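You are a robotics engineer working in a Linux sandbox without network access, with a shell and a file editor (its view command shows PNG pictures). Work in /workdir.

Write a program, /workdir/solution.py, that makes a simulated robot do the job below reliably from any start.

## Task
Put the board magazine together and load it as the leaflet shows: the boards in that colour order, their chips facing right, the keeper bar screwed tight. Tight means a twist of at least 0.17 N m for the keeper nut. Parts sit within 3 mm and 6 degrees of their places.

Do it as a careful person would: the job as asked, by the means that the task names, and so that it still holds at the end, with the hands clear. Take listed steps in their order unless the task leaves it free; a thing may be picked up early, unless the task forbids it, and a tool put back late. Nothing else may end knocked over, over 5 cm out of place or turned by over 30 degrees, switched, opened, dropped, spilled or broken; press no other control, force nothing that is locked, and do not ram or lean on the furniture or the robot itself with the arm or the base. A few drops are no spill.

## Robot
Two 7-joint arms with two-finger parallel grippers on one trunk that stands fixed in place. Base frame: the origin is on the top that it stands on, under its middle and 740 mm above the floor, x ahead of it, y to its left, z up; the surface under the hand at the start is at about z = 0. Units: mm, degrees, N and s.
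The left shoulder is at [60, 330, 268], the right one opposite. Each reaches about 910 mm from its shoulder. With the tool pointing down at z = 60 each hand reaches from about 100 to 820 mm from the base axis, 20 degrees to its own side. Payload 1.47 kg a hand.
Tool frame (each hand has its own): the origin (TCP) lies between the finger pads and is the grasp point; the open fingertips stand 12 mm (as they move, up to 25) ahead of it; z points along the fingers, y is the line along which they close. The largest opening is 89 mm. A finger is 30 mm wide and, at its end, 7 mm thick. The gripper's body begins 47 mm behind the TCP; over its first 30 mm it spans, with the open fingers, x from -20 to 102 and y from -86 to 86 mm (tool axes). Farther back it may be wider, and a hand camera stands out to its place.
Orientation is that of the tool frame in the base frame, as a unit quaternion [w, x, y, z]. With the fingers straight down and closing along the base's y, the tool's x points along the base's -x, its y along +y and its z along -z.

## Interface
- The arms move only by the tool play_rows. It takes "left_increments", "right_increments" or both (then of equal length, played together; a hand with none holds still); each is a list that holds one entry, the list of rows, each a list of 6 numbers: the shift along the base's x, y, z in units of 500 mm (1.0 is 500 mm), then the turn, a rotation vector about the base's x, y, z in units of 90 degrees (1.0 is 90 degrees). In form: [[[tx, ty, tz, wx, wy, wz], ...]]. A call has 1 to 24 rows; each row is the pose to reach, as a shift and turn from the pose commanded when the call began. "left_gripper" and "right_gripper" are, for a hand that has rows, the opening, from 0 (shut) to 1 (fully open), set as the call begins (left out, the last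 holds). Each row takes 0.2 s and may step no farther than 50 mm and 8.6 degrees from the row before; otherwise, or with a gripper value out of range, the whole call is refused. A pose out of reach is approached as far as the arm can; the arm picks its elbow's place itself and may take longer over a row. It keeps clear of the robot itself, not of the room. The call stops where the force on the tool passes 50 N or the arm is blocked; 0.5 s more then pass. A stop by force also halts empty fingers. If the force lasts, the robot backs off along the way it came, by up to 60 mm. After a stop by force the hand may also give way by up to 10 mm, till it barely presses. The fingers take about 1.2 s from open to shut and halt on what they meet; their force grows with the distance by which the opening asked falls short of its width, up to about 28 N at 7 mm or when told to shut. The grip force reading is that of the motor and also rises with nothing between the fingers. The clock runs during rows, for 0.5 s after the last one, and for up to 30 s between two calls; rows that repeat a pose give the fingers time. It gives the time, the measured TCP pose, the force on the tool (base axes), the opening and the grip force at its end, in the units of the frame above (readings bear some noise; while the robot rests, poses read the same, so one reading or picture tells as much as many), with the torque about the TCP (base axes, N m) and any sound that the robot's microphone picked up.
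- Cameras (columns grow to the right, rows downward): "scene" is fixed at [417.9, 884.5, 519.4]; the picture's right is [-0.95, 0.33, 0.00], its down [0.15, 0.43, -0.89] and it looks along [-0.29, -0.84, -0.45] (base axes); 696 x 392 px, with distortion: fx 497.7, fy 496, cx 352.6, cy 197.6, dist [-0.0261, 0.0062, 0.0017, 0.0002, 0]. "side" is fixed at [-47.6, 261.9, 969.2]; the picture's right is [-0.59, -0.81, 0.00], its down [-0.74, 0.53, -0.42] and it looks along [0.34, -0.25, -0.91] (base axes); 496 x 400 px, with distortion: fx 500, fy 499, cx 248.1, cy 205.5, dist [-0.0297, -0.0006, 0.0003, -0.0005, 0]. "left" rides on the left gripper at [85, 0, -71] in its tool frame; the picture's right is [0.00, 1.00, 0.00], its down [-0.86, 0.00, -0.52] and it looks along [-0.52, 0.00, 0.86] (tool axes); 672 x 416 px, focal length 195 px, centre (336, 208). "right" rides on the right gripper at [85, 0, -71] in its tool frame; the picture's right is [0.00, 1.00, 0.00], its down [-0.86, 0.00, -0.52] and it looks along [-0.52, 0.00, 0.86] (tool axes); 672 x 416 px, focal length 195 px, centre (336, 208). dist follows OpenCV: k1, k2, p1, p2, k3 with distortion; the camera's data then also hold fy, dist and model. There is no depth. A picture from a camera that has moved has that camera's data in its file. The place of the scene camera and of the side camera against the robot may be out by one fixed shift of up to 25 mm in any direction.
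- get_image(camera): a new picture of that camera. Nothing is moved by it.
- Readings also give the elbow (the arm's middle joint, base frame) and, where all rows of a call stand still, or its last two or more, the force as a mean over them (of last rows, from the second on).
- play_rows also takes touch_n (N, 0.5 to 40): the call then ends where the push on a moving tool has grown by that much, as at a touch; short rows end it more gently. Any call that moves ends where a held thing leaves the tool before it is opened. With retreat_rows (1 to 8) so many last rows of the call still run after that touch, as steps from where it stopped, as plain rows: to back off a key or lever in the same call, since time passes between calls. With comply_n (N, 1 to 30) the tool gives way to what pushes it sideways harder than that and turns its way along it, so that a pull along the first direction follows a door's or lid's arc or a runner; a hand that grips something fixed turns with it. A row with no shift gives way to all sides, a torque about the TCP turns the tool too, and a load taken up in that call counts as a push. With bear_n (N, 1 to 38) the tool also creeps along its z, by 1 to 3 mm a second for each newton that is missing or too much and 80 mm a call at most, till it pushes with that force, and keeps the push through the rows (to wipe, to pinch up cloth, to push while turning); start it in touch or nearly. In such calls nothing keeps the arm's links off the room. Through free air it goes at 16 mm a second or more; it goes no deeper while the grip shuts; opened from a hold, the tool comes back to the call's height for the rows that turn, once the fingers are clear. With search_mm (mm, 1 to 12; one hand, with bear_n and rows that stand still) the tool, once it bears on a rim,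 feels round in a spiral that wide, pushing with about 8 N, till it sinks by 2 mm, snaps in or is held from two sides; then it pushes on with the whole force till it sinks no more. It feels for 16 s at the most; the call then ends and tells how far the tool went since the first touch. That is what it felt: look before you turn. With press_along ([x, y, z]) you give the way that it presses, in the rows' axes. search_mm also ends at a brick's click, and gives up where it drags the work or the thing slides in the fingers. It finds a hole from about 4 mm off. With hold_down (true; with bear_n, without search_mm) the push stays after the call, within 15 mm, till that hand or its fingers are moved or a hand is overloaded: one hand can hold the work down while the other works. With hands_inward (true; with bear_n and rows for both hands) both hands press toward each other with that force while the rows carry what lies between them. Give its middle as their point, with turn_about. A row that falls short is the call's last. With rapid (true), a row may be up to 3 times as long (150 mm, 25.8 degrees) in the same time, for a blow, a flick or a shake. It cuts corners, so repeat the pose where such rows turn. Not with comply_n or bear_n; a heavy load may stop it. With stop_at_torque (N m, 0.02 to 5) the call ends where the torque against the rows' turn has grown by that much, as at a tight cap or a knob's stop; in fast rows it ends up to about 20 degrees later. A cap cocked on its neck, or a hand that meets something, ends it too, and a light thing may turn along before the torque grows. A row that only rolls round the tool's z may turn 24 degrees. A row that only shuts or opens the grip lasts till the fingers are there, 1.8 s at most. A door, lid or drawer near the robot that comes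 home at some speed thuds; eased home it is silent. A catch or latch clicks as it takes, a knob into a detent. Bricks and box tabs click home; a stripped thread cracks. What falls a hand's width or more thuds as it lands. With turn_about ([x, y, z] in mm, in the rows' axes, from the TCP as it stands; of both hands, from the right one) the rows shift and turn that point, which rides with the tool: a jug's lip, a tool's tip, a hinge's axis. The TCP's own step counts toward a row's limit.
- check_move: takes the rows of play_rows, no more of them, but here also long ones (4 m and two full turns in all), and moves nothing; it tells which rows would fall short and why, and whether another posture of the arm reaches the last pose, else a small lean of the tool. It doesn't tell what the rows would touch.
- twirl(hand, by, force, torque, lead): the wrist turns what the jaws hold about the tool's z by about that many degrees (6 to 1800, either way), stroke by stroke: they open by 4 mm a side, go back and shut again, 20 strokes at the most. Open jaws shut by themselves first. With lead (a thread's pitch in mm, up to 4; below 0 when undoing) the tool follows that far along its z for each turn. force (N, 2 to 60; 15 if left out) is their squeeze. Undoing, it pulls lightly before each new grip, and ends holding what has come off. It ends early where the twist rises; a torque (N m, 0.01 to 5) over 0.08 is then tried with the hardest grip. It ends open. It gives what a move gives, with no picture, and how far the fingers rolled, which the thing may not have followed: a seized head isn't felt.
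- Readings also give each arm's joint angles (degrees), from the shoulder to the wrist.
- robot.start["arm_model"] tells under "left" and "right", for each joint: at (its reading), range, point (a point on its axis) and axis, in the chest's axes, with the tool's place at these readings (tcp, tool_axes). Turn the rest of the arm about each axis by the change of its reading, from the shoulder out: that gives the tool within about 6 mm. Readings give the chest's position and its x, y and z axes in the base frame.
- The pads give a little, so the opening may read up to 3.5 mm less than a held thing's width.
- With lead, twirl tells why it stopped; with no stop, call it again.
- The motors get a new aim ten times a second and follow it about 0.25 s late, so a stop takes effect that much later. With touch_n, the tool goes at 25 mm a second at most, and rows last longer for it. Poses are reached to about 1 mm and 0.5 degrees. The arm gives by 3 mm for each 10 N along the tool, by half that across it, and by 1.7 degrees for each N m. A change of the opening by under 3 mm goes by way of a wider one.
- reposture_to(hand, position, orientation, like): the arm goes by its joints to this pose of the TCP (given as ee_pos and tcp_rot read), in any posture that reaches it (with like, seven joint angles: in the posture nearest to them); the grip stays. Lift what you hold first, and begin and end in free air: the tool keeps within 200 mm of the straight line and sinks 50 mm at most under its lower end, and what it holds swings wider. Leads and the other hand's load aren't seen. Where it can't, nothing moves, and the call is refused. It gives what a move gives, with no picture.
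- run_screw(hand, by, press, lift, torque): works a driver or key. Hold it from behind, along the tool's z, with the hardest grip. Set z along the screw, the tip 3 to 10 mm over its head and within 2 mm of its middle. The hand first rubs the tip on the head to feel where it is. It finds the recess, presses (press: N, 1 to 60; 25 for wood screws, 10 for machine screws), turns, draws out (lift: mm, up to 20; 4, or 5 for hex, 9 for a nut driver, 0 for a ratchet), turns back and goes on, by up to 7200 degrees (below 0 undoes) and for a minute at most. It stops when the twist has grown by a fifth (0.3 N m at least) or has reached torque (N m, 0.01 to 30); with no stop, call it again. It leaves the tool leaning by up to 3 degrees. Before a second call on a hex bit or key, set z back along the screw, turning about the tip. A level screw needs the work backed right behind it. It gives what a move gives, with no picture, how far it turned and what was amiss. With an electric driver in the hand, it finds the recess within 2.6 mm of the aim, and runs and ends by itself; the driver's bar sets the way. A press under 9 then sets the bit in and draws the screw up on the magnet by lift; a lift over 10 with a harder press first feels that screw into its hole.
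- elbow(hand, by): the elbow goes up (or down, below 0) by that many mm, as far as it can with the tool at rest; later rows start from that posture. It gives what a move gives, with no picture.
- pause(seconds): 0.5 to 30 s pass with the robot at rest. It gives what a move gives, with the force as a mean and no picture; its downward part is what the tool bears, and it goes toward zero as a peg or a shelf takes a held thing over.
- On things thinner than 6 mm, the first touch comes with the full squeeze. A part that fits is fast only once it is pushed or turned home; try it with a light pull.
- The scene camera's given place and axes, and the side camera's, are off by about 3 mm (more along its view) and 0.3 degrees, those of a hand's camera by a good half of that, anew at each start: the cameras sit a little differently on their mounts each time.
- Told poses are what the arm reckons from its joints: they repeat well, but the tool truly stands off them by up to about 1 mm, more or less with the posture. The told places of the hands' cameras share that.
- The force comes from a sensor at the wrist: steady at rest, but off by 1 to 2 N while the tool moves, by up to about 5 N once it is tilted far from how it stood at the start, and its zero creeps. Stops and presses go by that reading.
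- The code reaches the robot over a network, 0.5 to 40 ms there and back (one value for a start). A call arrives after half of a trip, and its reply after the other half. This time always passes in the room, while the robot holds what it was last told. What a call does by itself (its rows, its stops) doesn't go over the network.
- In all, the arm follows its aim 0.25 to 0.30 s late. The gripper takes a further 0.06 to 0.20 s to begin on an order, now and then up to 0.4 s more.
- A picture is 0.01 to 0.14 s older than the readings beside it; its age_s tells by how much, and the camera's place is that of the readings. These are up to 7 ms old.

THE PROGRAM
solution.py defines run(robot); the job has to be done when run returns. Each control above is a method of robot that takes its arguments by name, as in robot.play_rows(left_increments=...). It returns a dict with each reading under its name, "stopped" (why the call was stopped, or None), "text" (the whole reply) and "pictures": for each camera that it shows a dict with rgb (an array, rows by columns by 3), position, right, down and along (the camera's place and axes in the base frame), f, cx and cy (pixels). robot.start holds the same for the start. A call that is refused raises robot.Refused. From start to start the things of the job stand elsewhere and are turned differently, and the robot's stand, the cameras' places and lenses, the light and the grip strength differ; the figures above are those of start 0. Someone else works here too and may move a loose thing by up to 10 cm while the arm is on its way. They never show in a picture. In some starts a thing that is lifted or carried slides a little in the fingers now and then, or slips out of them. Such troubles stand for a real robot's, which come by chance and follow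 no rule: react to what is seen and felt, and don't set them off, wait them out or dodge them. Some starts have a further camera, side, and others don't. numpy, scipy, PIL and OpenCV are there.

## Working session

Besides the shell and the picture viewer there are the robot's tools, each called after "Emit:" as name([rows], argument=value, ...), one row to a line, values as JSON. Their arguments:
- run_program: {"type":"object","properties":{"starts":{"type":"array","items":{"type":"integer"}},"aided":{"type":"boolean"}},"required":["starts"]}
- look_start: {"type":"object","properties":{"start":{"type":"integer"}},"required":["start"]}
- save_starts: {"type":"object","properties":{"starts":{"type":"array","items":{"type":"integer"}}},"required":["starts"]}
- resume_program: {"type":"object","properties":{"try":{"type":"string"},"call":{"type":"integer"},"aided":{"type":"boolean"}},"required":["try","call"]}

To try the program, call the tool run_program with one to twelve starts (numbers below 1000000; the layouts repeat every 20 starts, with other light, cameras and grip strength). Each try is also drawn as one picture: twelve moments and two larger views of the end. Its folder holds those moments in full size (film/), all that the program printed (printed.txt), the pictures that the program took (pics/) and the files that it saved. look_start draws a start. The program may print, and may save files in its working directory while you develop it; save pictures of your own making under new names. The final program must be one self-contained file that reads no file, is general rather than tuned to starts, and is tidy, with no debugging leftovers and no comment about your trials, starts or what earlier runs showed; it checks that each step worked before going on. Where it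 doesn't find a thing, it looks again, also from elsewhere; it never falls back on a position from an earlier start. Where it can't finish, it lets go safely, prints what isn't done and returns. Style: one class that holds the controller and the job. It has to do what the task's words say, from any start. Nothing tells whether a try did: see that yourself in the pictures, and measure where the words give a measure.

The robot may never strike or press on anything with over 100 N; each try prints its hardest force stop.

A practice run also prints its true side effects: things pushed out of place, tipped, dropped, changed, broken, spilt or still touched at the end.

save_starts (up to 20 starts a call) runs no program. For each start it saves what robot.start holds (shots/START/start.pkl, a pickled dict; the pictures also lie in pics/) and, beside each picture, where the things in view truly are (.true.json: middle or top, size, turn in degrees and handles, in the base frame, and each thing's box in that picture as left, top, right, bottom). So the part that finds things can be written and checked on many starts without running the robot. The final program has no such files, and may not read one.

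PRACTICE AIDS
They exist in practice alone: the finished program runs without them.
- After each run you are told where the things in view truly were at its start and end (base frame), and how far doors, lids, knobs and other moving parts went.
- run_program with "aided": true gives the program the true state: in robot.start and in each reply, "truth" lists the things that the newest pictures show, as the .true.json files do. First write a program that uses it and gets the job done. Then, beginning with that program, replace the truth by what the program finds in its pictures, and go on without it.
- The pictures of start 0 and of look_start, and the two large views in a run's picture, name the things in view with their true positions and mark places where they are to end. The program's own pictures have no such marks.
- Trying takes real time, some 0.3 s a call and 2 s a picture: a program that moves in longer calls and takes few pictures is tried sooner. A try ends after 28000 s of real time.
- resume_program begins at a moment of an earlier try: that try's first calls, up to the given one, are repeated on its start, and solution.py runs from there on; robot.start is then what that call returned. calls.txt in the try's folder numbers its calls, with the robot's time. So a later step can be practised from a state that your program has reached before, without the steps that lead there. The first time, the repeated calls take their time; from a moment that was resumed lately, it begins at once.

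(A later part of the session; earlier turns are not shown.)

Emit:
run_program(starts=[261,262,263,264,265,267,269,271,273,276,277,278])

```text
start 261: the program ran to its end; ended at 1103 s after 536 calls; force stops 0; side effects: none; picture: runs/034_start261/film.png
truly, at the start (base frame, mm): grooved wall middle [394.0, 120.0, 44.0], turned -90.0 degrees; grooved wall middle [366.0, 120.0, 44.0], turned 90.0 degrees; green finished board middle [360.0, 396.0, 52.0], turned 0.0 degrees; green finished board middle [280.0, -84.0, 52.0], turned 0.0 degrees; blue finished board middle [360.0, -164.0, 52.0], turned 0.0 degrees; red finished board middle [280.0, 316.0, 52.0], turned 0.0 degrees; green finished board middle [280.0, -164.0, 52.0], turned 0.0 degrees; blue finished board middle [280.0, 396.0, 52.0], turned 0.0 degrees; blue finished board middle [360.0, 316.0, 52.0], turned 0.0 degrees; red finished board middle [360.0, -84.0, 52.0], turned 0.0 degrees; end plate middle [198.0, 345.0, 30.0], turned -90.0 degrees; end plate middle [198.0, -105.0, 30.0], turned -90.0 degrees; keeper bar middle [322.0, 120.0, 20.0], turned -90.0 degrees; keeper nut middle [34.0, 207.0, 7.0], turned -114.0 degrees; keeper nut middle [152.0, -248.0, 7.0], turned 1.0 degrees; board magazine leaflet middle [539.0, 98.0, 133.0], turned -87.0 degrees
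truly, at the end (base frame, mm): grooved wall middle [271.0, 120.0, 50.0], turned -90.0 degrees; grooved wall middle [197.0, 120.0, 50.0], turned 90.0 degrees; green finished board middle [234.0, 107.0, 72.0], turned 0.0 degrees; green finished board middle [234.0, 195.0, 72.0], turned 0.0 degrees; blue finished board middle [234.0, 151.0, 72.0], turned 0.0 degrees; red finished board middle [234.0, 41.0, 72.0], turned 0.0 degrees; green finished board middle [234.0, 173.0, 72.0], turned 0.0 degrees; blue finished board middle [234.0, 85.0, 72.0], turned 0.0 degrees; blue finished board middle [234.0, 63.0, 72.0], turned 0.0 degrees; red finished board middle [234.0, 129.0, 72.0], turned 0.0 degrees; end plate middle [234.0, 215.0, 64.0], turned 180.0 degrees; end plate middle [234.0, 25.0, 64.0], turned 0.0 degrees; keeper bar middle [233.0, 121.0, 121.0], turned -90.0 degrees; keeper nut middle [234.0, 244.0, 132.0], turned -159.0 degrees; keeper nut middle [234.0, -4.0, 138.0], turned 1.0 degrees; magazine base middle [234.0, 120.0, 72.0], turned -90.0 degrees
the leaflet shows green, green, blue, red, green, blue, blue, red
the left arm did not get there: it fell short; trying again
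the right hand has no free way; trying again
the right hand has no free way; trying again
stopped, as the right hand has no free way. Not done: the keeper nuts
the right hand has no free way; trying again
the right hand has no free way; trying again
the right hand is not parked, as the right hand has no free way

start 262: the program ran to its end; ended at 1421 s after 619 calls; force stops 0; side effects: none; picture: runs/034_start262/film.png
truly, at the start (base frame, mm): grooved wall middle [394.0, 70.0, 44.0], turned -90.0 degrees; grooved wall middle [366.0, 70.0, 44.0], turned 90.0 degrees; green finished board middle [360.0, 346.0, 52.0], turned 0.0 degrees; green finished board middle [280.0, -134.0, 52.0], turned 0.0 degrees; blue finished board middle [360.0, -214.0, 52.0], turned 0.0 degrees; red finished board middle [280.0, 266.0, 52.0], turned 0.0 degrees; green finished board middle [280.0, -214.0, 52.0], turned 0.0 degrees; blue finished board middle [280.0, 346.0, 52.0], turned 0.0 degrees; blue finished board middle [360.0, 266.0, 52.0], turned 0.0 degrees; red finished board middle [360.0, -134.0, 52.0], turned 0.0 degrees; end plate middle [198.0, 295.0, 30.0], turned -90.0 degrees; end plate middle [198.0, -155.0, 30.0], turned -90.0 degrees; keeper bar middle [322.0, 70.0, 20.0], turned -90.0 degrees; keeper nut middle [463.0, 398.0, 7.0], turned 125.0 degrees; keeper nut middle [396.0, -268.0, 15.0], turned -56.0 degrees; board magazine leaflet middle [550.0, 98.0, 133.0], turned -93.0 degrees
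truly, at the end (base frame, mm): grooved wall middle [271.0, 70.0, 50.0], turned -90.0 degrees; grooved wall middle [197.0, 70.0, 50.0], turned 90.0 degrees; green finished board middle [234.0, 57.0, 72.0], turned 0.0 degrees; green finished board middle [234.0, 145.0, 72.0], turned 0.0 degrees; blue finished board middle [234.0, 101.0, 72.0], turned 0.0 degrees; red finished board middle [233.0, -9.0, 72.0], turned 0.0 degrees; green finished board middle [234.0, 123.0, 72.0], turned 0.0 degrees; blue finished board middle [234.0, 35.0, 72.0], turned 0.0 degrees; blue finished board middle [234.0, 13.0, 72.0], turned 0.0 degrees; red finished board middle [234.0, 79.0, 72.0], turned 0.0 degrees; end plate middle [234.0, 165.0, 64.0], turned -180.0 degrees; end plate middle [234.0, -25.0, 64.0], turned 0.0 degrees; keeper bar middle [234.0, 70.0, 121.0], turned -90.0 degrees; keeper nut middle [234.0, 194.0, 132.0], turned 34.0 degrees; keeper nut middle [234.0, -54.0, 132.0], turned 93.0 degrees
the leaflet shows green, green, blue, red, green, blue, blue, red
the wall slipped out; trying again
the magazine is built, loaded and screwed tight

start 263: the program ran to its end; ended at 1217 s after 538 calls; force stops 0; side effects: none; picture: runs/034_start263/film.png
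truly, at the start (base frame, mm): grooved wall middle [394.0, 20.0, 44.0], turned -90.0 degrees; grooved wall middle [366.0, 20.0, 44.0], turned 90.0 degrees; green finished board middle [360.0, 296.0, 52.0], turned 0.0 degrees; green finished board middle [280.0, -184.0, 52.0], turned 0.0 degrees; blue finished board middle [360.0, -264.0, 52.0], turned 0.0 degrees; red finished board middle [280.0, 216.0, 52.0], turned 0.0 degrees; green finished board middle [280.0, -264.0, 52.0], turned 0.0 degrees; blue finished board middle [280.0, 296.0, 52.0], turned 0.0 degrees; blue finished board middle [360.0, 216.0, 52.0], turned 0.0 degrees; red finished board middle [360.0, -184.0, 52.0], turned 0.0 degrees; end plate middle [198.0, 245.0, 30.0], turned -90.0 degrees; end plate middle [198.0, -205.0, 30.0], turned -90.0 degrees; keeper bar middle [322.0, 20.0, 20.0], turned -90.0 degrees; keeper nut middle [346.0, 349.0, 15.0], turned -52.0 degrees; keeper nut middle [459.0, -249.0, 7.0], turned -135.0 degrees; board magazine leaflet middle [564.0, 51.0, 133.0], turned -89.0 degrees
truly, at the end (base frame, mm): grooved wall middle [271.0, 20.0, 50.0], turned -90.0 degrees; grooved wall middle [197.0, 20.0, 50.0], turned 90.0 degrees; green finished board middle [234.0, 7.0, 72.0], turned 0.0 degrees; green finished board middle [234.0, 95.0, 72.0], turned 0.0 degrees; blue finished board middle [234.0, 51.0, 72.0], turned 0.0 degrees; red finished board middle [234.0, -59.0, 72.0], turned 0.0 degrees; green finished board middle [234.0, 73.0, 72.0], turned 0.0 degrees; blue finished board middle [234.0, -15.0, 72.0], turned 0.0 degrees; blue finished board middle [234.0, -37.0, 72.0], turned 0.0 degrees; red finished board middle [234.0, 29.0, 72.0], turned 0.0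 degrees; end plate middle [234.0, 115.0, 64.0], turned -180.0 degrees; end plate middle [234.0, -75.0, 64.0], turned 0.0 degrees; keeper bar middle [233.0, 21.0, 121.0], turned -90.0 degrees; keeper nut middle [234.0, 144.0, 132.0], turned -140.0 degrees; keeper nut middle [234.0, -104.0, 132.0], turned -103.0 degrees
the leaflet shows green, green, blue, red, green, blue, blue, red
the magazine is built, loaded and screwed tight

start 264: the program ran to its end; ended at 1310 s after 573 calls; force stops 0; side effects: none; picture: runs/034_start264/film.png
truly, at the start (base frame, mm): grooved wall middle [394.0, 120.0, 44.0], turned -90.0 degrees; grooved wall middle [366.0, 120.0, 44.0], turned 90.0 degrees; green finished board middle [360.0, 396.0, 52.0], turned 0.0 degrees; green finished board middle [280.0, -84.0, 52.0], turned 0.0 degrees; blue finished board middle [360.0, -164.0, 52.0], turned 0.0 degrees; red finished board middle [280.0, 316.0, 52.0], turned 0.0 degrees; green finished board middle [280.0, -164.0, 52.0], turned 0.0 degrees; blue finished board middle [280.0, 396.0, 52.0], turned 0.0 degrees; blue finished board middle [360.0, 316.0, 52.0], turned 0.0 degrees; red finished board middle [360.0, -84.0, 52.0], turned 0.0 degrees; end plate middle [198.0, 345.0, 30.0], turned -90.0 degrees; end plate middle [198.0, -105.0, 30.0], turned -90.0 degrees; keeper bar middle [322.0, 120.0, 20.0], turned -90.0 degrees; keeper nut middle [164.0, 488.0, 10.0], turned 6.0 degrees; keeper nut middle [70.0, -218.0, 7.0], turned -98.0 degrees; board magazine leaflet middle [542.0, 133.0, 133.0], turned -94.0 degrees
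truly, at the end (base frame, mm): grooved wall middle [271.0, 120.0, 50.0], turned -90.0 degrees; grooved wall middle [197.0, 120.0, 50.0], turned 90.0 degrees; green finished board middle [234.0, 107.0, 72.0], turned 0.0 degrees; green finished board middle [234.0, 195.0, 72.0], turned 0.0 degrees; blue finished board middle [234.0, 151.0, 72.0], turned 0.0 degrees; red finished board middle [233.0, 41.0, 72.0], turned 0.0 degrees; green finished board middle [234.0, 173.0, 72.0], turned 0.0 degrees; blue finished board middle [234.0, 85.0, 72.0], turned 0.0 degrees; blue finished board middle [234.0, 63.0, 72.0], turned 0.0 degrees; red finished board middle [234.0, 129.0, 72.0], turned 0.0 degrees; end plate middle [234.0, 215.0, 64.0], turned 180.0 degrees; end plate middle [234.0, 25.0, 64.0], turned 0.0 degrees; keeper bar middle [234.0, 121.0, 121.0], turned -90.0 degrees; keeper nut middle [234.0, 244.0, 132.0], turned -22.0 degrees; keeper nut middle [234.0, -4.0, 132.0], turned 82.0 degrees
the leaflet shows green, green, blue, red, green, blue, blue, red
the left arm did not get there: it fell short; trying again
the left arm did not get there: it fell short; trying again
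the left arm did not get there: it fell short; trying again
the magazine is built, loaded and screwed tight

start 265: the program ran to its end; ended at 1430 s after 606 calls; force stops 0; side effects: none; picture: runs/034_start265/film.png
truly, at the start (base frame, mm): grooved wall middle [444.0, 70.0, 44.0], turned -90.0 degrees; grooved wall middle [416.0, 70.0, 44.0], turned 90.0 degrees; green finished board middle [410.0, 346.0, 52.0], turned 0.0 degrees; green finished board middle [330.0, -134.0, 52.0], turned 0.0 degrees; blue finished board middle [410.0, -214.0, 52.0], turned 0.0 degrees; red finished board middle [330.0, 266.0, 52.0], turned 0.0 degrees; green finished board middle [330.0, -214.0, 52.0], turned 0.0 degrees; blue finished board middle [330.0, 346.0, 52.0], turned 0.0 degrees; blue finished board middle [410.0, 266.0, 52.0], turned 0.0 degrees; red finished board middle [410.0, -134.0, 52.0], turned 0.0 degrees; end plate middle [248.0, 295.0, 30.0], turned -90.0 degrees; end plate middle [248.0, -155.0, 30.0], turned -90.0 degrees; keeper bar middle [372.0, 70.0, 20.0], turned -90.0 degrees; keeper nut middle [135.0, 59.0, 7.0], turned -1.0 degrees; keeper nut middle [38.0, -127.0, 7.0], turned -157.0 degrees; magazine base middle [284.0, 70.0, 72.0], turned -90.0 degrees
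truly, at the end (base frame, mm): grooved wall middle [321.0, 70.0, 50.0], turned -90.0 degrees; grooved wall middle [247.0, 70.0, 50.0], turned 90.0 degrees; green finished board middle [284.0, 57.0, 72.0], turned 0.0 degrees; green finished board middle [284.0, 145.0, 72.0], turned 0.0 degrees; blue finished board middle [284.0, 101.0, 72.0], turned 0.0 degrees; red finished board middle [284.0, -9.0, 72.0], turned 0.0 degrees; green finished board middle [284.0, 123.0, 72.0], turned 0.0 degrees; blue finished board middle [284.0, 35.0, 72.0], turned 0.0 degrees; blue finished board middle [284.0, 13.0, 72.0], turned 0.0 degrees; red finished board middle [284.0, 79.0, 72.0], turned 0.0 degrees; end plate middle [284.0, 165.0, 64.0], turned -180.0 degrees; end plate middle [284.0, -25.0, 64.0], turned 0.0 degrees; keeper bar middle [285.0, 69.0, 121.0], turned -90.0 degrees; keeper nut middle [284.0, 194.0, 132.0], turned -53.0 degrees; keeper nut middle [284.0, -54.0, 132.0], turned -152.0 degrees
the leaflet shows green, green, blue, red, green, blue, blue, red
the wall slipped out; trying again
the magazine is built, loaded and screwed tight

start 267: the program ran to its end; ended at 1310 s after 596 calls; force stops 0; side effects: none; picture: runs/034_start267/film.png
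truly, at the start (base frame, mm): grooved wall middle [394.0, 170.0, 44.0], turned -90.0 degrees; grooved wall middle [366.0, 170.0, 44.0], turned 90.0 degrees; green finished board middle [360.0, 446.0, 52.0], turned 0.0 degrees; green finished board middle [280.0, -34.0, 52.0], turned 0.0 degrees; blue finished board middle [360.0, -114.0, 52.0], turned 0.0 degrees; red finished board middle [280.0, 366.0, 52.0], turned 0.0 degrees; green finished board middle [280.0, -114.0, 52.0], turned 0.0 degrees; blue finished board middle [280.0, 446.0, 52.0], turned 0.0 degrees; blue finished board middle [360.0, 366.0, 52.0], turned 0.0 degrees; red finished board middle [360.0, -34.0, 52.0], turned 0.0 degrees; end plate middle [198.0, 395.0, 30.0], turned -90.0 degrees; end plate middle [198.0, -55.0, 30.0], turned -90.0 degrees; keeper bar middle [322.0, 170.0, 20.0], turned -90.0 degrees; keeper nut middle [235.0, 512.0, 15.0], turned -152.0 degrees; keeper nut middle [78.0, -234.0, 7.0], turned -135.0 degrees; board magazine leaflet middle [551.0, 132.0, 133.0], turned -93.0 degrees
truly, at the end (base frame, mm): grooved wall middle [271.0, 170.0, 50.0], turned -90.0 degrees; grooved wall middle [197.0, 170.0, 50.0], turned 90.0 degrees; green finished board middle [233.0, 157.0, 72.0], turned 0.0 degrees; green finished board middle [233.0, 245.0, 72.0], turned 0.0 degrees; blue finished board middle [233.0, 201.0, 72.0], turned 0.0 degrees; red finished board middle [233.0, 91.0, 72.0], turned 0.0 degrees; green finished board middle [234.0, 223.0, 72.0], turned 0.0 degrees; blue finished board middle [234.0, 135.0, 72.0], turned 0.0 degrees; blue finished board middle [234.0, 113.0, 72.0], turned 0.0 degrees; red finished board middle [233.0, 179.0, 72.0], turned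 0.0 degrees; end plate middle [233.0, 265.0, 64.0], turned -180.0 degrees; end plate middle [234.0, 75.0, 64.0], turned 0.0 degrees; keeper bar middle [233.0, 170.0, 121.0], turned -90.0 degrees; keeper nut middle [233.0, 294.0, 132.0], turned 116.0 degrees; keeper nut middle [234.0, 46.0, 132.0], turned -77.0 degrees
the leaflet shows green, green, blue, red, green, blue, blue, red
the left hand has no free way; trying again
the magazine is built, loaded and screwed tight

start 269: the program ran to its end; ended at 1422 s after 620 calls; force stops 0; side effects: none; picture: runs/034_start269/film.png
truly, at the start (base frame, mm): grooved wall middle [394.0, 120.0, 44.0], turned -90.0 degrees; grooved wall middle [366.0, 120.0, 44.0], turned 90.0 degrees; green finished board middle [360.0, 396.0, 52.0], turned 0.0 degrees; green finished board middle [280.0, -84.0, 52.0], turned 0.0 degrees; blue finished board middle [360.0, -164.0, 52.0], turned 0.0 degrees; red finished board middle [280.0, 316.0, 52.0], turned 0.0 degrees; green finished board middle [280.0, -164.0, 52.0], turned 0.0 degrees; blue finished board middle [280.0, 396.0, 52.0], turned 0.0 degrees; blue finished board middle [360.0, 316.0, 52.0], turned 0.0 degrees; red finished board middle [360.0, -84.0, 52.0], turned 0.0 degrees; end plate middle [198.0, 345.0, 30.0], turned -90.0 degrees; end plate middle [198.0, -105.0, 30.0], turned -90.0 degrees; keeper bar middle [322.0, 120.0, 20.0], turned -90.0 degrees; keeper nut middle [121.0, 199.0, 7.0], turned -35.0 degrees; keeper nut middle [176.0, -234.0, 15.0], turned -153.0 degrees; board magazine leaflet middle [543.0, 64.0, 133.0], turned -94.0 degrees
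truly, at the end (base frame, mm): grooved wall middle [271.0, 120.0, 50.0], turned -90.0 degrees; grooved wall middle [197.0, 120.0, 50.0], turned 90.0 degrees; green finished board middle [234.0, 107.0, 72.0], turned 0.0 degrees; green finished board middle [234.0, 195.0, 72.0], turned 0.0 degrees; blue finished board middle [234.0, 151.0, 72.0], turned 0.0 degrees; red finished board middle [234.0, 41.0, 72.0], turned 0.0 degrees; green finished board middle [234.0, 173.0, 72.0], turned 0.0 degrees; blue finished board middle [234.0, 85.0, 72.0], turned 0.0 degrees; blue finished board middle [234.0, 63.0, 72.0], turned 0.0 degrees; red finished board middle [233.0, 129.0, 72.0], turned 0.0 degrees; end plate middle [234.0, 215.0, 64.0], turned 180.0 degrees; end plate middle [234.0, 25.0, 64.0], turned 0.0 degrees; keeper bar middle [234.0, 121.0, 121.0], turned -90.0 degrees; keeper nut middle [234.0, 244.0, 132.0], turned -23.0 degrees; keeper nut middle [234.0, -4.0, 132.0], turned -148.0 degrees
the leaflet shows green, green, blue, red, green, blue, blue, red
the keeper nut is not where it was; trying again
the right arm did not get there: it fell short; trying again
the right arm did not get there: it fell short; trying again
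the magazine is built, loaded and screwed tight

start 271: the program ran to its end; ended at 1272 s after 556 calls; force stops 0; side effects: none; picture: runs/034_start271/film.png
truly, at the start (base frame, mm): grooved wall middle [444.0, 120.0, 44.0], turned -90.0 degrees; grooved wall middle [416.0, 120.0, 44.0], turned 90.0 degrees; green finished board middle [410.0, 396.0, 52.0], turned 0.0 degrees; green finished board middle [330.0, -84.0, 52.0], turned 0.0 degrees; blue finished board middle [410.0, -164.0, 52.0], turned 0.0 degrees; red finished board middle [330.0, 316.0, 52.0], turned 0.0 degrees; green finished board middle [330.0, -164.0, 52.0], turned 0.0 degrees; blue finished board middle [330.0, 396.0, 52.0], turned 0.0 degrees; blue finished board middle [410.0, 316.0, 52.0], turned 0.0 degrees; red finished board middle [410.0, -84.0, 52.0], turned 0.0 degrees; end plate middle [248.0, 345.0, 30.0], turned -90.0 degrees; end plate middle [248.0, -105.0, 30.0], turned -90.0 degrees; keeper bar middle [372.0, 120.0, 20.0], turned -90.0 degrees; keeper nut middle [553.0, 373.0, 7.0], turned 87.0 degrees; keeper nut middle [176.0, -14.0, 7.0], turned -128.0 degrees; board magazine leaflet middle [615.0, 77.0, 133.0], turned -90.0 degrees
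truly, at the end (base frame, mm): grooved wall middle [321.0, 120.0, 50.0], turned -90.0 degrees; grooved wall middle [247.0, 120.0, 50.0], turned 90.0 degrees; green finished board middle [284.0, 107.0, 72.0], turned 0.0 degrees; green finished board middle [284.0, 195.0, 72.0], turned 0.0 degrees; blue finished board middle [284.0, 151.0, 72.0], turned 0.0 degrees; red finished board middle [284.0, 41.0, 72.0], turned 0.0 degrees; green finished board middle [284.0, 173.0, 72.0], turned 0.0 degrees; blue finished board middle [284.0, 85.0, 72.0], turned 0.0 degrees; blue finished board middle [285.0, 63.0, 72.0], turned 0.0 degrees; red finished board middle [284.0, 129.0, 72.0], turned 0.0 degrees; end plate middle [284.0, 215.0, 64.0], turned -180.0 degrees; end plate middle [284.0, 25.0, 64.0], turned 0.0 degrees; keeper bar middle [284.0, 121.0, 121.0], turned -90.0 degrees; keeper nut middle [284.0, 244.0, 132.0], turned -19.0 degrees; keeper nut middle [284.0, -4.0, 132.0], turned 175.0 degrees
the leaflet shows green, green, blue, red, green, blue, blue, red
the magazine is built, loaded and screwed tight

start 273: the program ran to its end; ended at 1199 s after 531 calls; force stops 0; side effects: none; picture: runs/034_start273/film.png
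truly, at the start (base frame, mm): grooved wall middle [394.0, 120.0, 44.0], turned -90.0 degrees; grooved wall middle [366.0, 120.0, 44.0], turned 90.0 degrees; green finished board middle [360.0, 396.0, 52.0], turned 0.0 degrees; green finished board middle [280.0, -84.0, 52.0], turned 0.0 degrees; blue finished board middle [360.0, -164.0, 52.0], turned 0.0 degrees; red finished board middle [280.0, 316.0, 52.0], turned 0.0 degrees; green finished board middle [280.0, -164.0, 52.0], turned 0.0 degrees; blue finished board middle [280.0, 396.0, 52.0], turned 0.0 degrees; blue finished board middle [360.0, 316.0, 52.0], turned 0.0 degrees; red finished board middle [360.0, -84.0, 52.0], turned 0.0 degrees; end plate middle [198.0, 345.0, 30.0], turned -90.0 degrees; end plate middle [198.0, -105.0, 30.0], turned -90.0 degrees; keeper bar middle [322.0, 120.0, 20.0], turned -90.0 degrees; keeper nut middle [150.0, 461.0, 7.0], turned 84.0 degrees; keeper nut middle [214.0, -296.0, 7.0], turned -152.0 degrees; board magazine leaflet middle [555.0, 61.0, 133.0], turned -87.0 degrees
truly, at the end (base frame, mm): grooved wall middle [271.0, 120.0, 50.0], turned -90.0 degrees; grooved wall middle [197.0, 120.0, 50.0], turned 90.0 degrees; green finished board middle [234.0, 107.0, 72.0], turned 0.0 degrees; green finished board middle [234.0, 195.0, 72.0], turned 0.0 degrees; blue finished board middle [234.0, 151.0, 72.0], turned 0.0 degrees; red finished board middle [234.0, 41.0, 72.0], turned 0.0 degrees; green finished board middle [234.0, 173.0, 72.0], turned 0.0 degrees; blue finished board middle [234.0, 85.0, 72.0], turned 0.0 degrees; blue finished board middle [234.0, 63.0, 72.0], turned 0.0 degrees; red finished board middle [234.0, 129.0, 72.0], turned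 0.0 degrees; end plate middle [234.0, 215.0, 64.0], turned -180.0 degrees; end plate middle [234.0, 26.0, 64.0], turned 0.0 degrees; keeper bar middle [234.0, 121.0, 121.0], turned -90.0 degrees; keeper nut middle [234.0, 244.0, 132.0], turned -5.0 degrees; keeper nut middle [234.0, -4.0, 132.0], turned -157.0 degrees
the leaflet shows green, green, blue, red, green, blue, blue, red
the magazine is built, loaded and screwed tight

start 276: the program ran to its end; ended at 1238 s after 545 calls; force stops 0; side effects: none; picture: runs/034_start276/film.png
truly, at the start (base frame, mm): grooved wall middle [444.0, 170.0, 44.0], turned -90.0 degrees; grooved wall middle [416.0, 170.0, 44.0], turned 90.0 degrees; green finished board middle [410.0, 446.0, 52.0], turned 0.0 degrees; green finished board middle [330.0, -34.0, 52.0], turned 0.0 degrees; blue finished board middle [410.0, -114.0, 52.0], turned 0.0 degrees; red finished board middle [330.0, 366.0, 52.0], turned 0.0 degrees; green finished board middle [330.0, -114.0, 52.0], turned 0.0 degrees; blue finished board middle [330.0, 446.0, 52.0], turned 0.0 degrees; blue finished board middle [410.0, 366.0, 52.0], turned 0.0 degrees; red finished board middle [410.0, -34.0, 52.0], turned 0.0 degrees; end plate middle [248.0, 395.0, 30.0], turned -90.0 degrees; end plate middle [248.0, -55.0, 30.0], turned -90.0 degrees; keeper bar middle [372.0, 170.0, 20.0], turned -90.0 degrees; keeper nut middle [218.0, 442.0, 15.0], turned 86.0 degrees; keeper nut middle [93.0, 87.0, 7.0], turned 150.0 degrees; magazine base middle [284.0, 170.0, 72.0], turned -90.0 degrees
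truly, at the end (base frame, mm): grooved wall middle [321.0, 170.0, 50.0], turned -90.0 degrees; grooved wall middle [247.0, 170.0, 50.0], turned 90.0 degrees; green finished board middle [284.0, 157.0, 72.0], turned 0.0 degrees; green finished board middle [283.0, 245.0, 72.0], turned 0.0 degrees; blue finished board middle [284.0, 201.0, 72.0], turned 0.0 degrees; red finished board middle [284.0, 91.0, 72.0], turned 0.0 degrees; green finished board middle [283.0, 223.0, 72.0], turned 0.0 degrees; blue finished board middle [284.0, 135.0, 72.0], turned 0.0 degrees; blue finished board middle [284.0, 113.0, 72.0], turned 0.0 degrees; red finished board middle [283.0, 179.0, 72.0], turned 0.0 degrees; end plate middle [284.0, 265.0, 64.0], turned 180.0 degrees; end plate middle [283.0, 76.0, 64.0], turned 0.0 degrees; keeper bar middle [284.0, 170.0, 121.0], turned -90.0 degrees; keeper nut middle [284.0, 294.0, 132.0], turned 22.0 degrees; keeper nut middle [284.0, 46.0, 132.0], turned 74.0 degrees
the leaflet shows green, green, blue, red, green, blue, blue, red
the right arm did not get there: it fell short; trying again
the magazine is built, loaded and screwed tight

start 277: the program ran to its end; ended at 1327 s after 564 calls; force stops 0; side effects: none; picture: runs/034_start277/film.png
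truly, at the start (base frame, mm): grooved wall middle [444.0, 170.0, 44.0], turned -90.0 degrees; grooved wall middle [416.0, 170.0, 44.0], turned 90.0 degrees; green finished board middle [410.0, 446.0, 52.0], turned 0.0 degrees; green finished board middle [330.0, -34.0, 52.0], turned 0.0 degrees; blue finished board middle [410.0, -114.0, 52.0], turned 0.0 degrees; red finished board middle [330.0, 366.0, 52.0], turned 0.0 degrees; green finished board middle [330.0, -114.0, 52.0], turned 0.0 degrees; blue finished board middle [330.0, 446.0, 52.0], turned 0.0 degrees; blue finished board middle [410.0, 366.0, 52.0], turned 0.0 degrees; red finished board middle [410.0, -34.0, 52.0], turned 0.0 degrees; end plate middle [248.0, 395.0, 30.0], turned -90.0 degrees; end plate middle [248.0, -55.0, 30.0], turned -90.0 degrees; keeper bar middle [372.0, 170.0, 20.0], turned -90.0 degrees; keeper nut middle [147.0, 451.0, 7.0], turned 105.0 degrees; keeper nut middle [106.0, 83.0, 7.0], turned -20.0 degrees; board magazine leaflet middle [595.0, 149.0, 133.0], turned -85.0 degrees
truly, at the end (base frame, mm): grooved wall middle [321.0, 171.0, 50.0], turned -90.0 degrees; grooved wall middle [247.0, 170.0, 50.0], turned 90.0 degrees; green finished board middle [283.0, 157.0, 72.0], turned 0.0 degrees; green finished board middle [283.0, 245.0, 72.0], turned 0.0 degrees; blue finished board middle [283.0, 201.0, 72.0], turned 0.0 degrees; red finished board middle [284.0, 91.0, 72.0], turned 0.0 degrees; green finished board middle [283.0, 223.0, 72.0], turned 0.0 degrees; blue finished board middle [283.0, 135.0, 72.0], turned 0.0 degrees; blue finished board middle [284.0, 113.0, 72.0], turned 0.0 degrees; red finished board middle [284.0, 179.0, 72.0], turned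 0.0 degrees; end plate middle [283.0, 265.0, 64.0], turned -180.0 degrees; end plate middle [284.0, 76.0, 64.0], turned 0.0 degrees; keeper bar middle [283.0, 170.0, 121.0], turned -90.0 degrees; keeper nut middle [283.0, 294.0, 132.0], turned 10.0 degrees; keeper nut middle [284.0, 46.0, 132.0], turned -72.0 degrees
the leaflet shows green, green, blue, red, green, blue, blue, red
the magazine is built, loaded and screwed tight

start 278: the program ran to its end; ended at 1294 s after 561 calls; force stops 0; side effects: none; picture: runs/034_start278/film.png
truly, at the start (base frame, mm): grooved wall middle [394.0, 120.0, 44.0], turned -90.0 degrees; grooved wall middle [366.0, 120.0, 44.0], turned 90.0 degrees; green finished board middle [360.0, 396.0, 52.0], turned 0.0 degrees; green finished board middle [280.0, -84.0, 52.0], turned 0.0 degrees; blue finished board middle [360.0, -164.0, 52.0], turned 0.0 degrees; red finished board middle [280.0, 316.0, 52.0], turned 0.0 degrees; green finished board middle [280.0, -164.0, 52.0], turned 0.0 degrees; blue finished board middle [280.0, 396.0, 52.0], turned 0.0 degrees; blue finished board middle [360.0, 316.0, 52.0], turned 0.0 degrees; red finished board middle [360.0, -84.0, 52.0], turned 0.0 degrees; end plate middle [198.0, 345.0, 30.0], turned -90.0 degrees; end plate middle [198.0, -105.0, 30.0], turned -90.0 degrees; keeper bar middle [322.0, 120.0, 20.0], turned -90.0 degrees; keeper nut middle [97.0, 195.0, 7.0], turned -152.0 degrees; keeper nut middle [265.0, -207.0, 15.0], turned 37.0 degrees; board magazine leaflet middle [556.0, 155.0, 133.0], turned -87.0 degrees
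truly, at the end (base frame, mm): grooved wall middle [271.0, 120.0, 50.0], turned -90.0 degrees; grooved wall middle [197.0, 120.0, 50.0], turned 90.0 degrees; green finished board middle [235.0, 107.0, 72.0], turned 0.0 degrees; green finished board middle [234.0, 195.0, 72.0], turned 0.0 degrees; blue finished board middle [234.0, 151.0, 72.0], turned 0.0 degrees; red finished board middle [235.0, 41.0, 72.0], turned 0.0 degrees; green finished board middle [234.0, 173.0, 72.0], turned 0.0 degrees; blue finished board middle [234.0, 85.0, 72.0], turned 0.0 degrees; blue finished board middle [235.0, 63.0, 72.0], turned 0.0 degrees; red finished board middle [235.0, 129.0, 72.0], turned 0.0 degrees; end plate middle [234.0, 215.0, 64.0], turned 180.0 degrees; end plate middle [234.0, 26.0, 64.0], turned 0.0 degrees; keeper bar middle [234.0, 120.0, 121.0], turned -90.0 degrees; keeper nut middle [234.0, 244.0, 132.0], turned -178.0 degrees; keeper nut middle [234.0, -4.0, 132.0], turned 42.0 degrees
the leaflet shows green, green, blue, red, green, blue, blue, red
the magazine is built, loaded and screwed tight
```

```bash
cd /workdir; ls runs | tail -15; ls runs/034_start261; grep -nE "veto|noroute|!!" runs/034_start261/log.txt | tail -60
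```

```text
032_start254
032_start255
033_start242
034_start261
034_start262
034_start263
034_start264
034_start265
034_start267
034_start269
034_start271
034_start273
034_start276
034_start277
034_start278
calls.txt
film
film.png
log.txt
pics
printed.txt
solution.py
views.pkl
539:  989.3   137   veto left [116.6 261.8 201.5] -> [ -81.8 -368.2   69.3] 35 left hand would fall short: row 16, 17, 18 (row 16: the arm would meet the other arm; short by 9.0 mm and 0.0 degrees; another posture of the arm reaches the last pose)
540:  989.3   137   veto left [116.6 261.8 201.5] -> [ -81.8 -368.2   69.3] 30 left hand would fall short: row 14, 15 (row 14: the arm would meet the other arm; short by 46.0 mm and 0.0 degrees; another posture of the arm reaches the last pose)
560: 1014.0   154   veto left [ -81.6 -323.1  108.9] -> [ -82.2 -368.    88.2] 51 left hand would fall short: row 14, 15, 16 (row 14: the arm would meet the other arm; short by 1.0 mm and 3.0 degrees; no clear posture reaches the last pose from here; it does with the tool turned by [-15.0, 1.0, 0.0] degrees about the base axes)
561: 1014.0   154   veto left [ -81.6 -323.1  108.9] -> [ -82.2 -368.    88.2] 47 left hand would fall short: row 10, 11, 12, 13, 14, 15 (row 10: the arm would meet the other arm; short by 3.0 mm and 13.0 degrees; another posture of the arm reaches the last pose)
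565: 1041.3   154 !! move the left arm did not get there: it fell short goal [ -82.2 -368.    88.2  167.6   65.6    0. ] at [ -79.1 -368.1  115.1 -167.4  -65.8   -0.1] [102.  31. -25.  97.  16.  56. 114.] [ 31. -35.  -0.  78.  -1.  72.   1.] t: 1041.3 left_ee_pos: [155.1, -248.2, 115.0] left_tcp_rot: [-0.001, 0.93, 0.367, 0.0] left_contact_force: [-0.1, 0.0, -0.9] left_torque: [0.0, -0.03, -0.01] left_opening: 42.7 left_finger_force: 0.1 
610: 1094.5   177   noroute right from [-105.7 -198.4  213. ] to [  92.5 -298.7  806.3] [106. -69.   4. 178. -46.  64. -88.] room 30 piece 0 vs beige [56.  0.  4.] 20 | [ 30. -35.   0.  78.   0.  72.  -0.] room 30 piece 0 vs beige [56.  0.  4.] 20 |
611: 1094.5   177 !! travel the right hand has no free way
616: 1094.5   178   noroute right from [-105.7 -198.4  213. ] to [  92.5 -298.7  806.3] [106. -69.   4. 178. -46.  64. -88.] room 30 piece 0 vs beige [56.  0.  4.] 20 | [ 30. -35.   0.  78.   0.  72.  -0.] room 30 piece 0 vs beige [56.  0.  4.] 20 |
617: 1094.5   178 !! travel the right hand has no free way
622: 1094.5   178   noroute right from [-105.7 -198.4  213. ] to [  92.5 -298.7  806.3] [106. -69.   4. 178. -46.  64. -88.] room 30 piece 0 vs beige [56.  0.  4.] 20 | [ 30. -35.   0.  78.   0.  72.  -0.] room 30 piece 0 vs beige [56.  0.  4.] 20 |
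623: 1094.5   178 !! travel the right hand has no free way
629: 1103.4   179   noroute: goal out of reach right [  92.5 -298.7  806.3 -134.8  -35.9  -86. ]
630: 1103.4   179 !! travel the right hand has no free way
632: 1103.4   179   noroute: goal out of reach right [  92.5 -298.7  806.3 -134.8  -35.9  -86. ]
633: 1103.4   179 !! travel the right hand has no free way
635: 1103.4   179   noroute: goal out of reach right [  92.5 -298.7  806.3 -134.8  -35.9  -86. ]
636: 1103.4   179 !! travel the right hand has no free way
```

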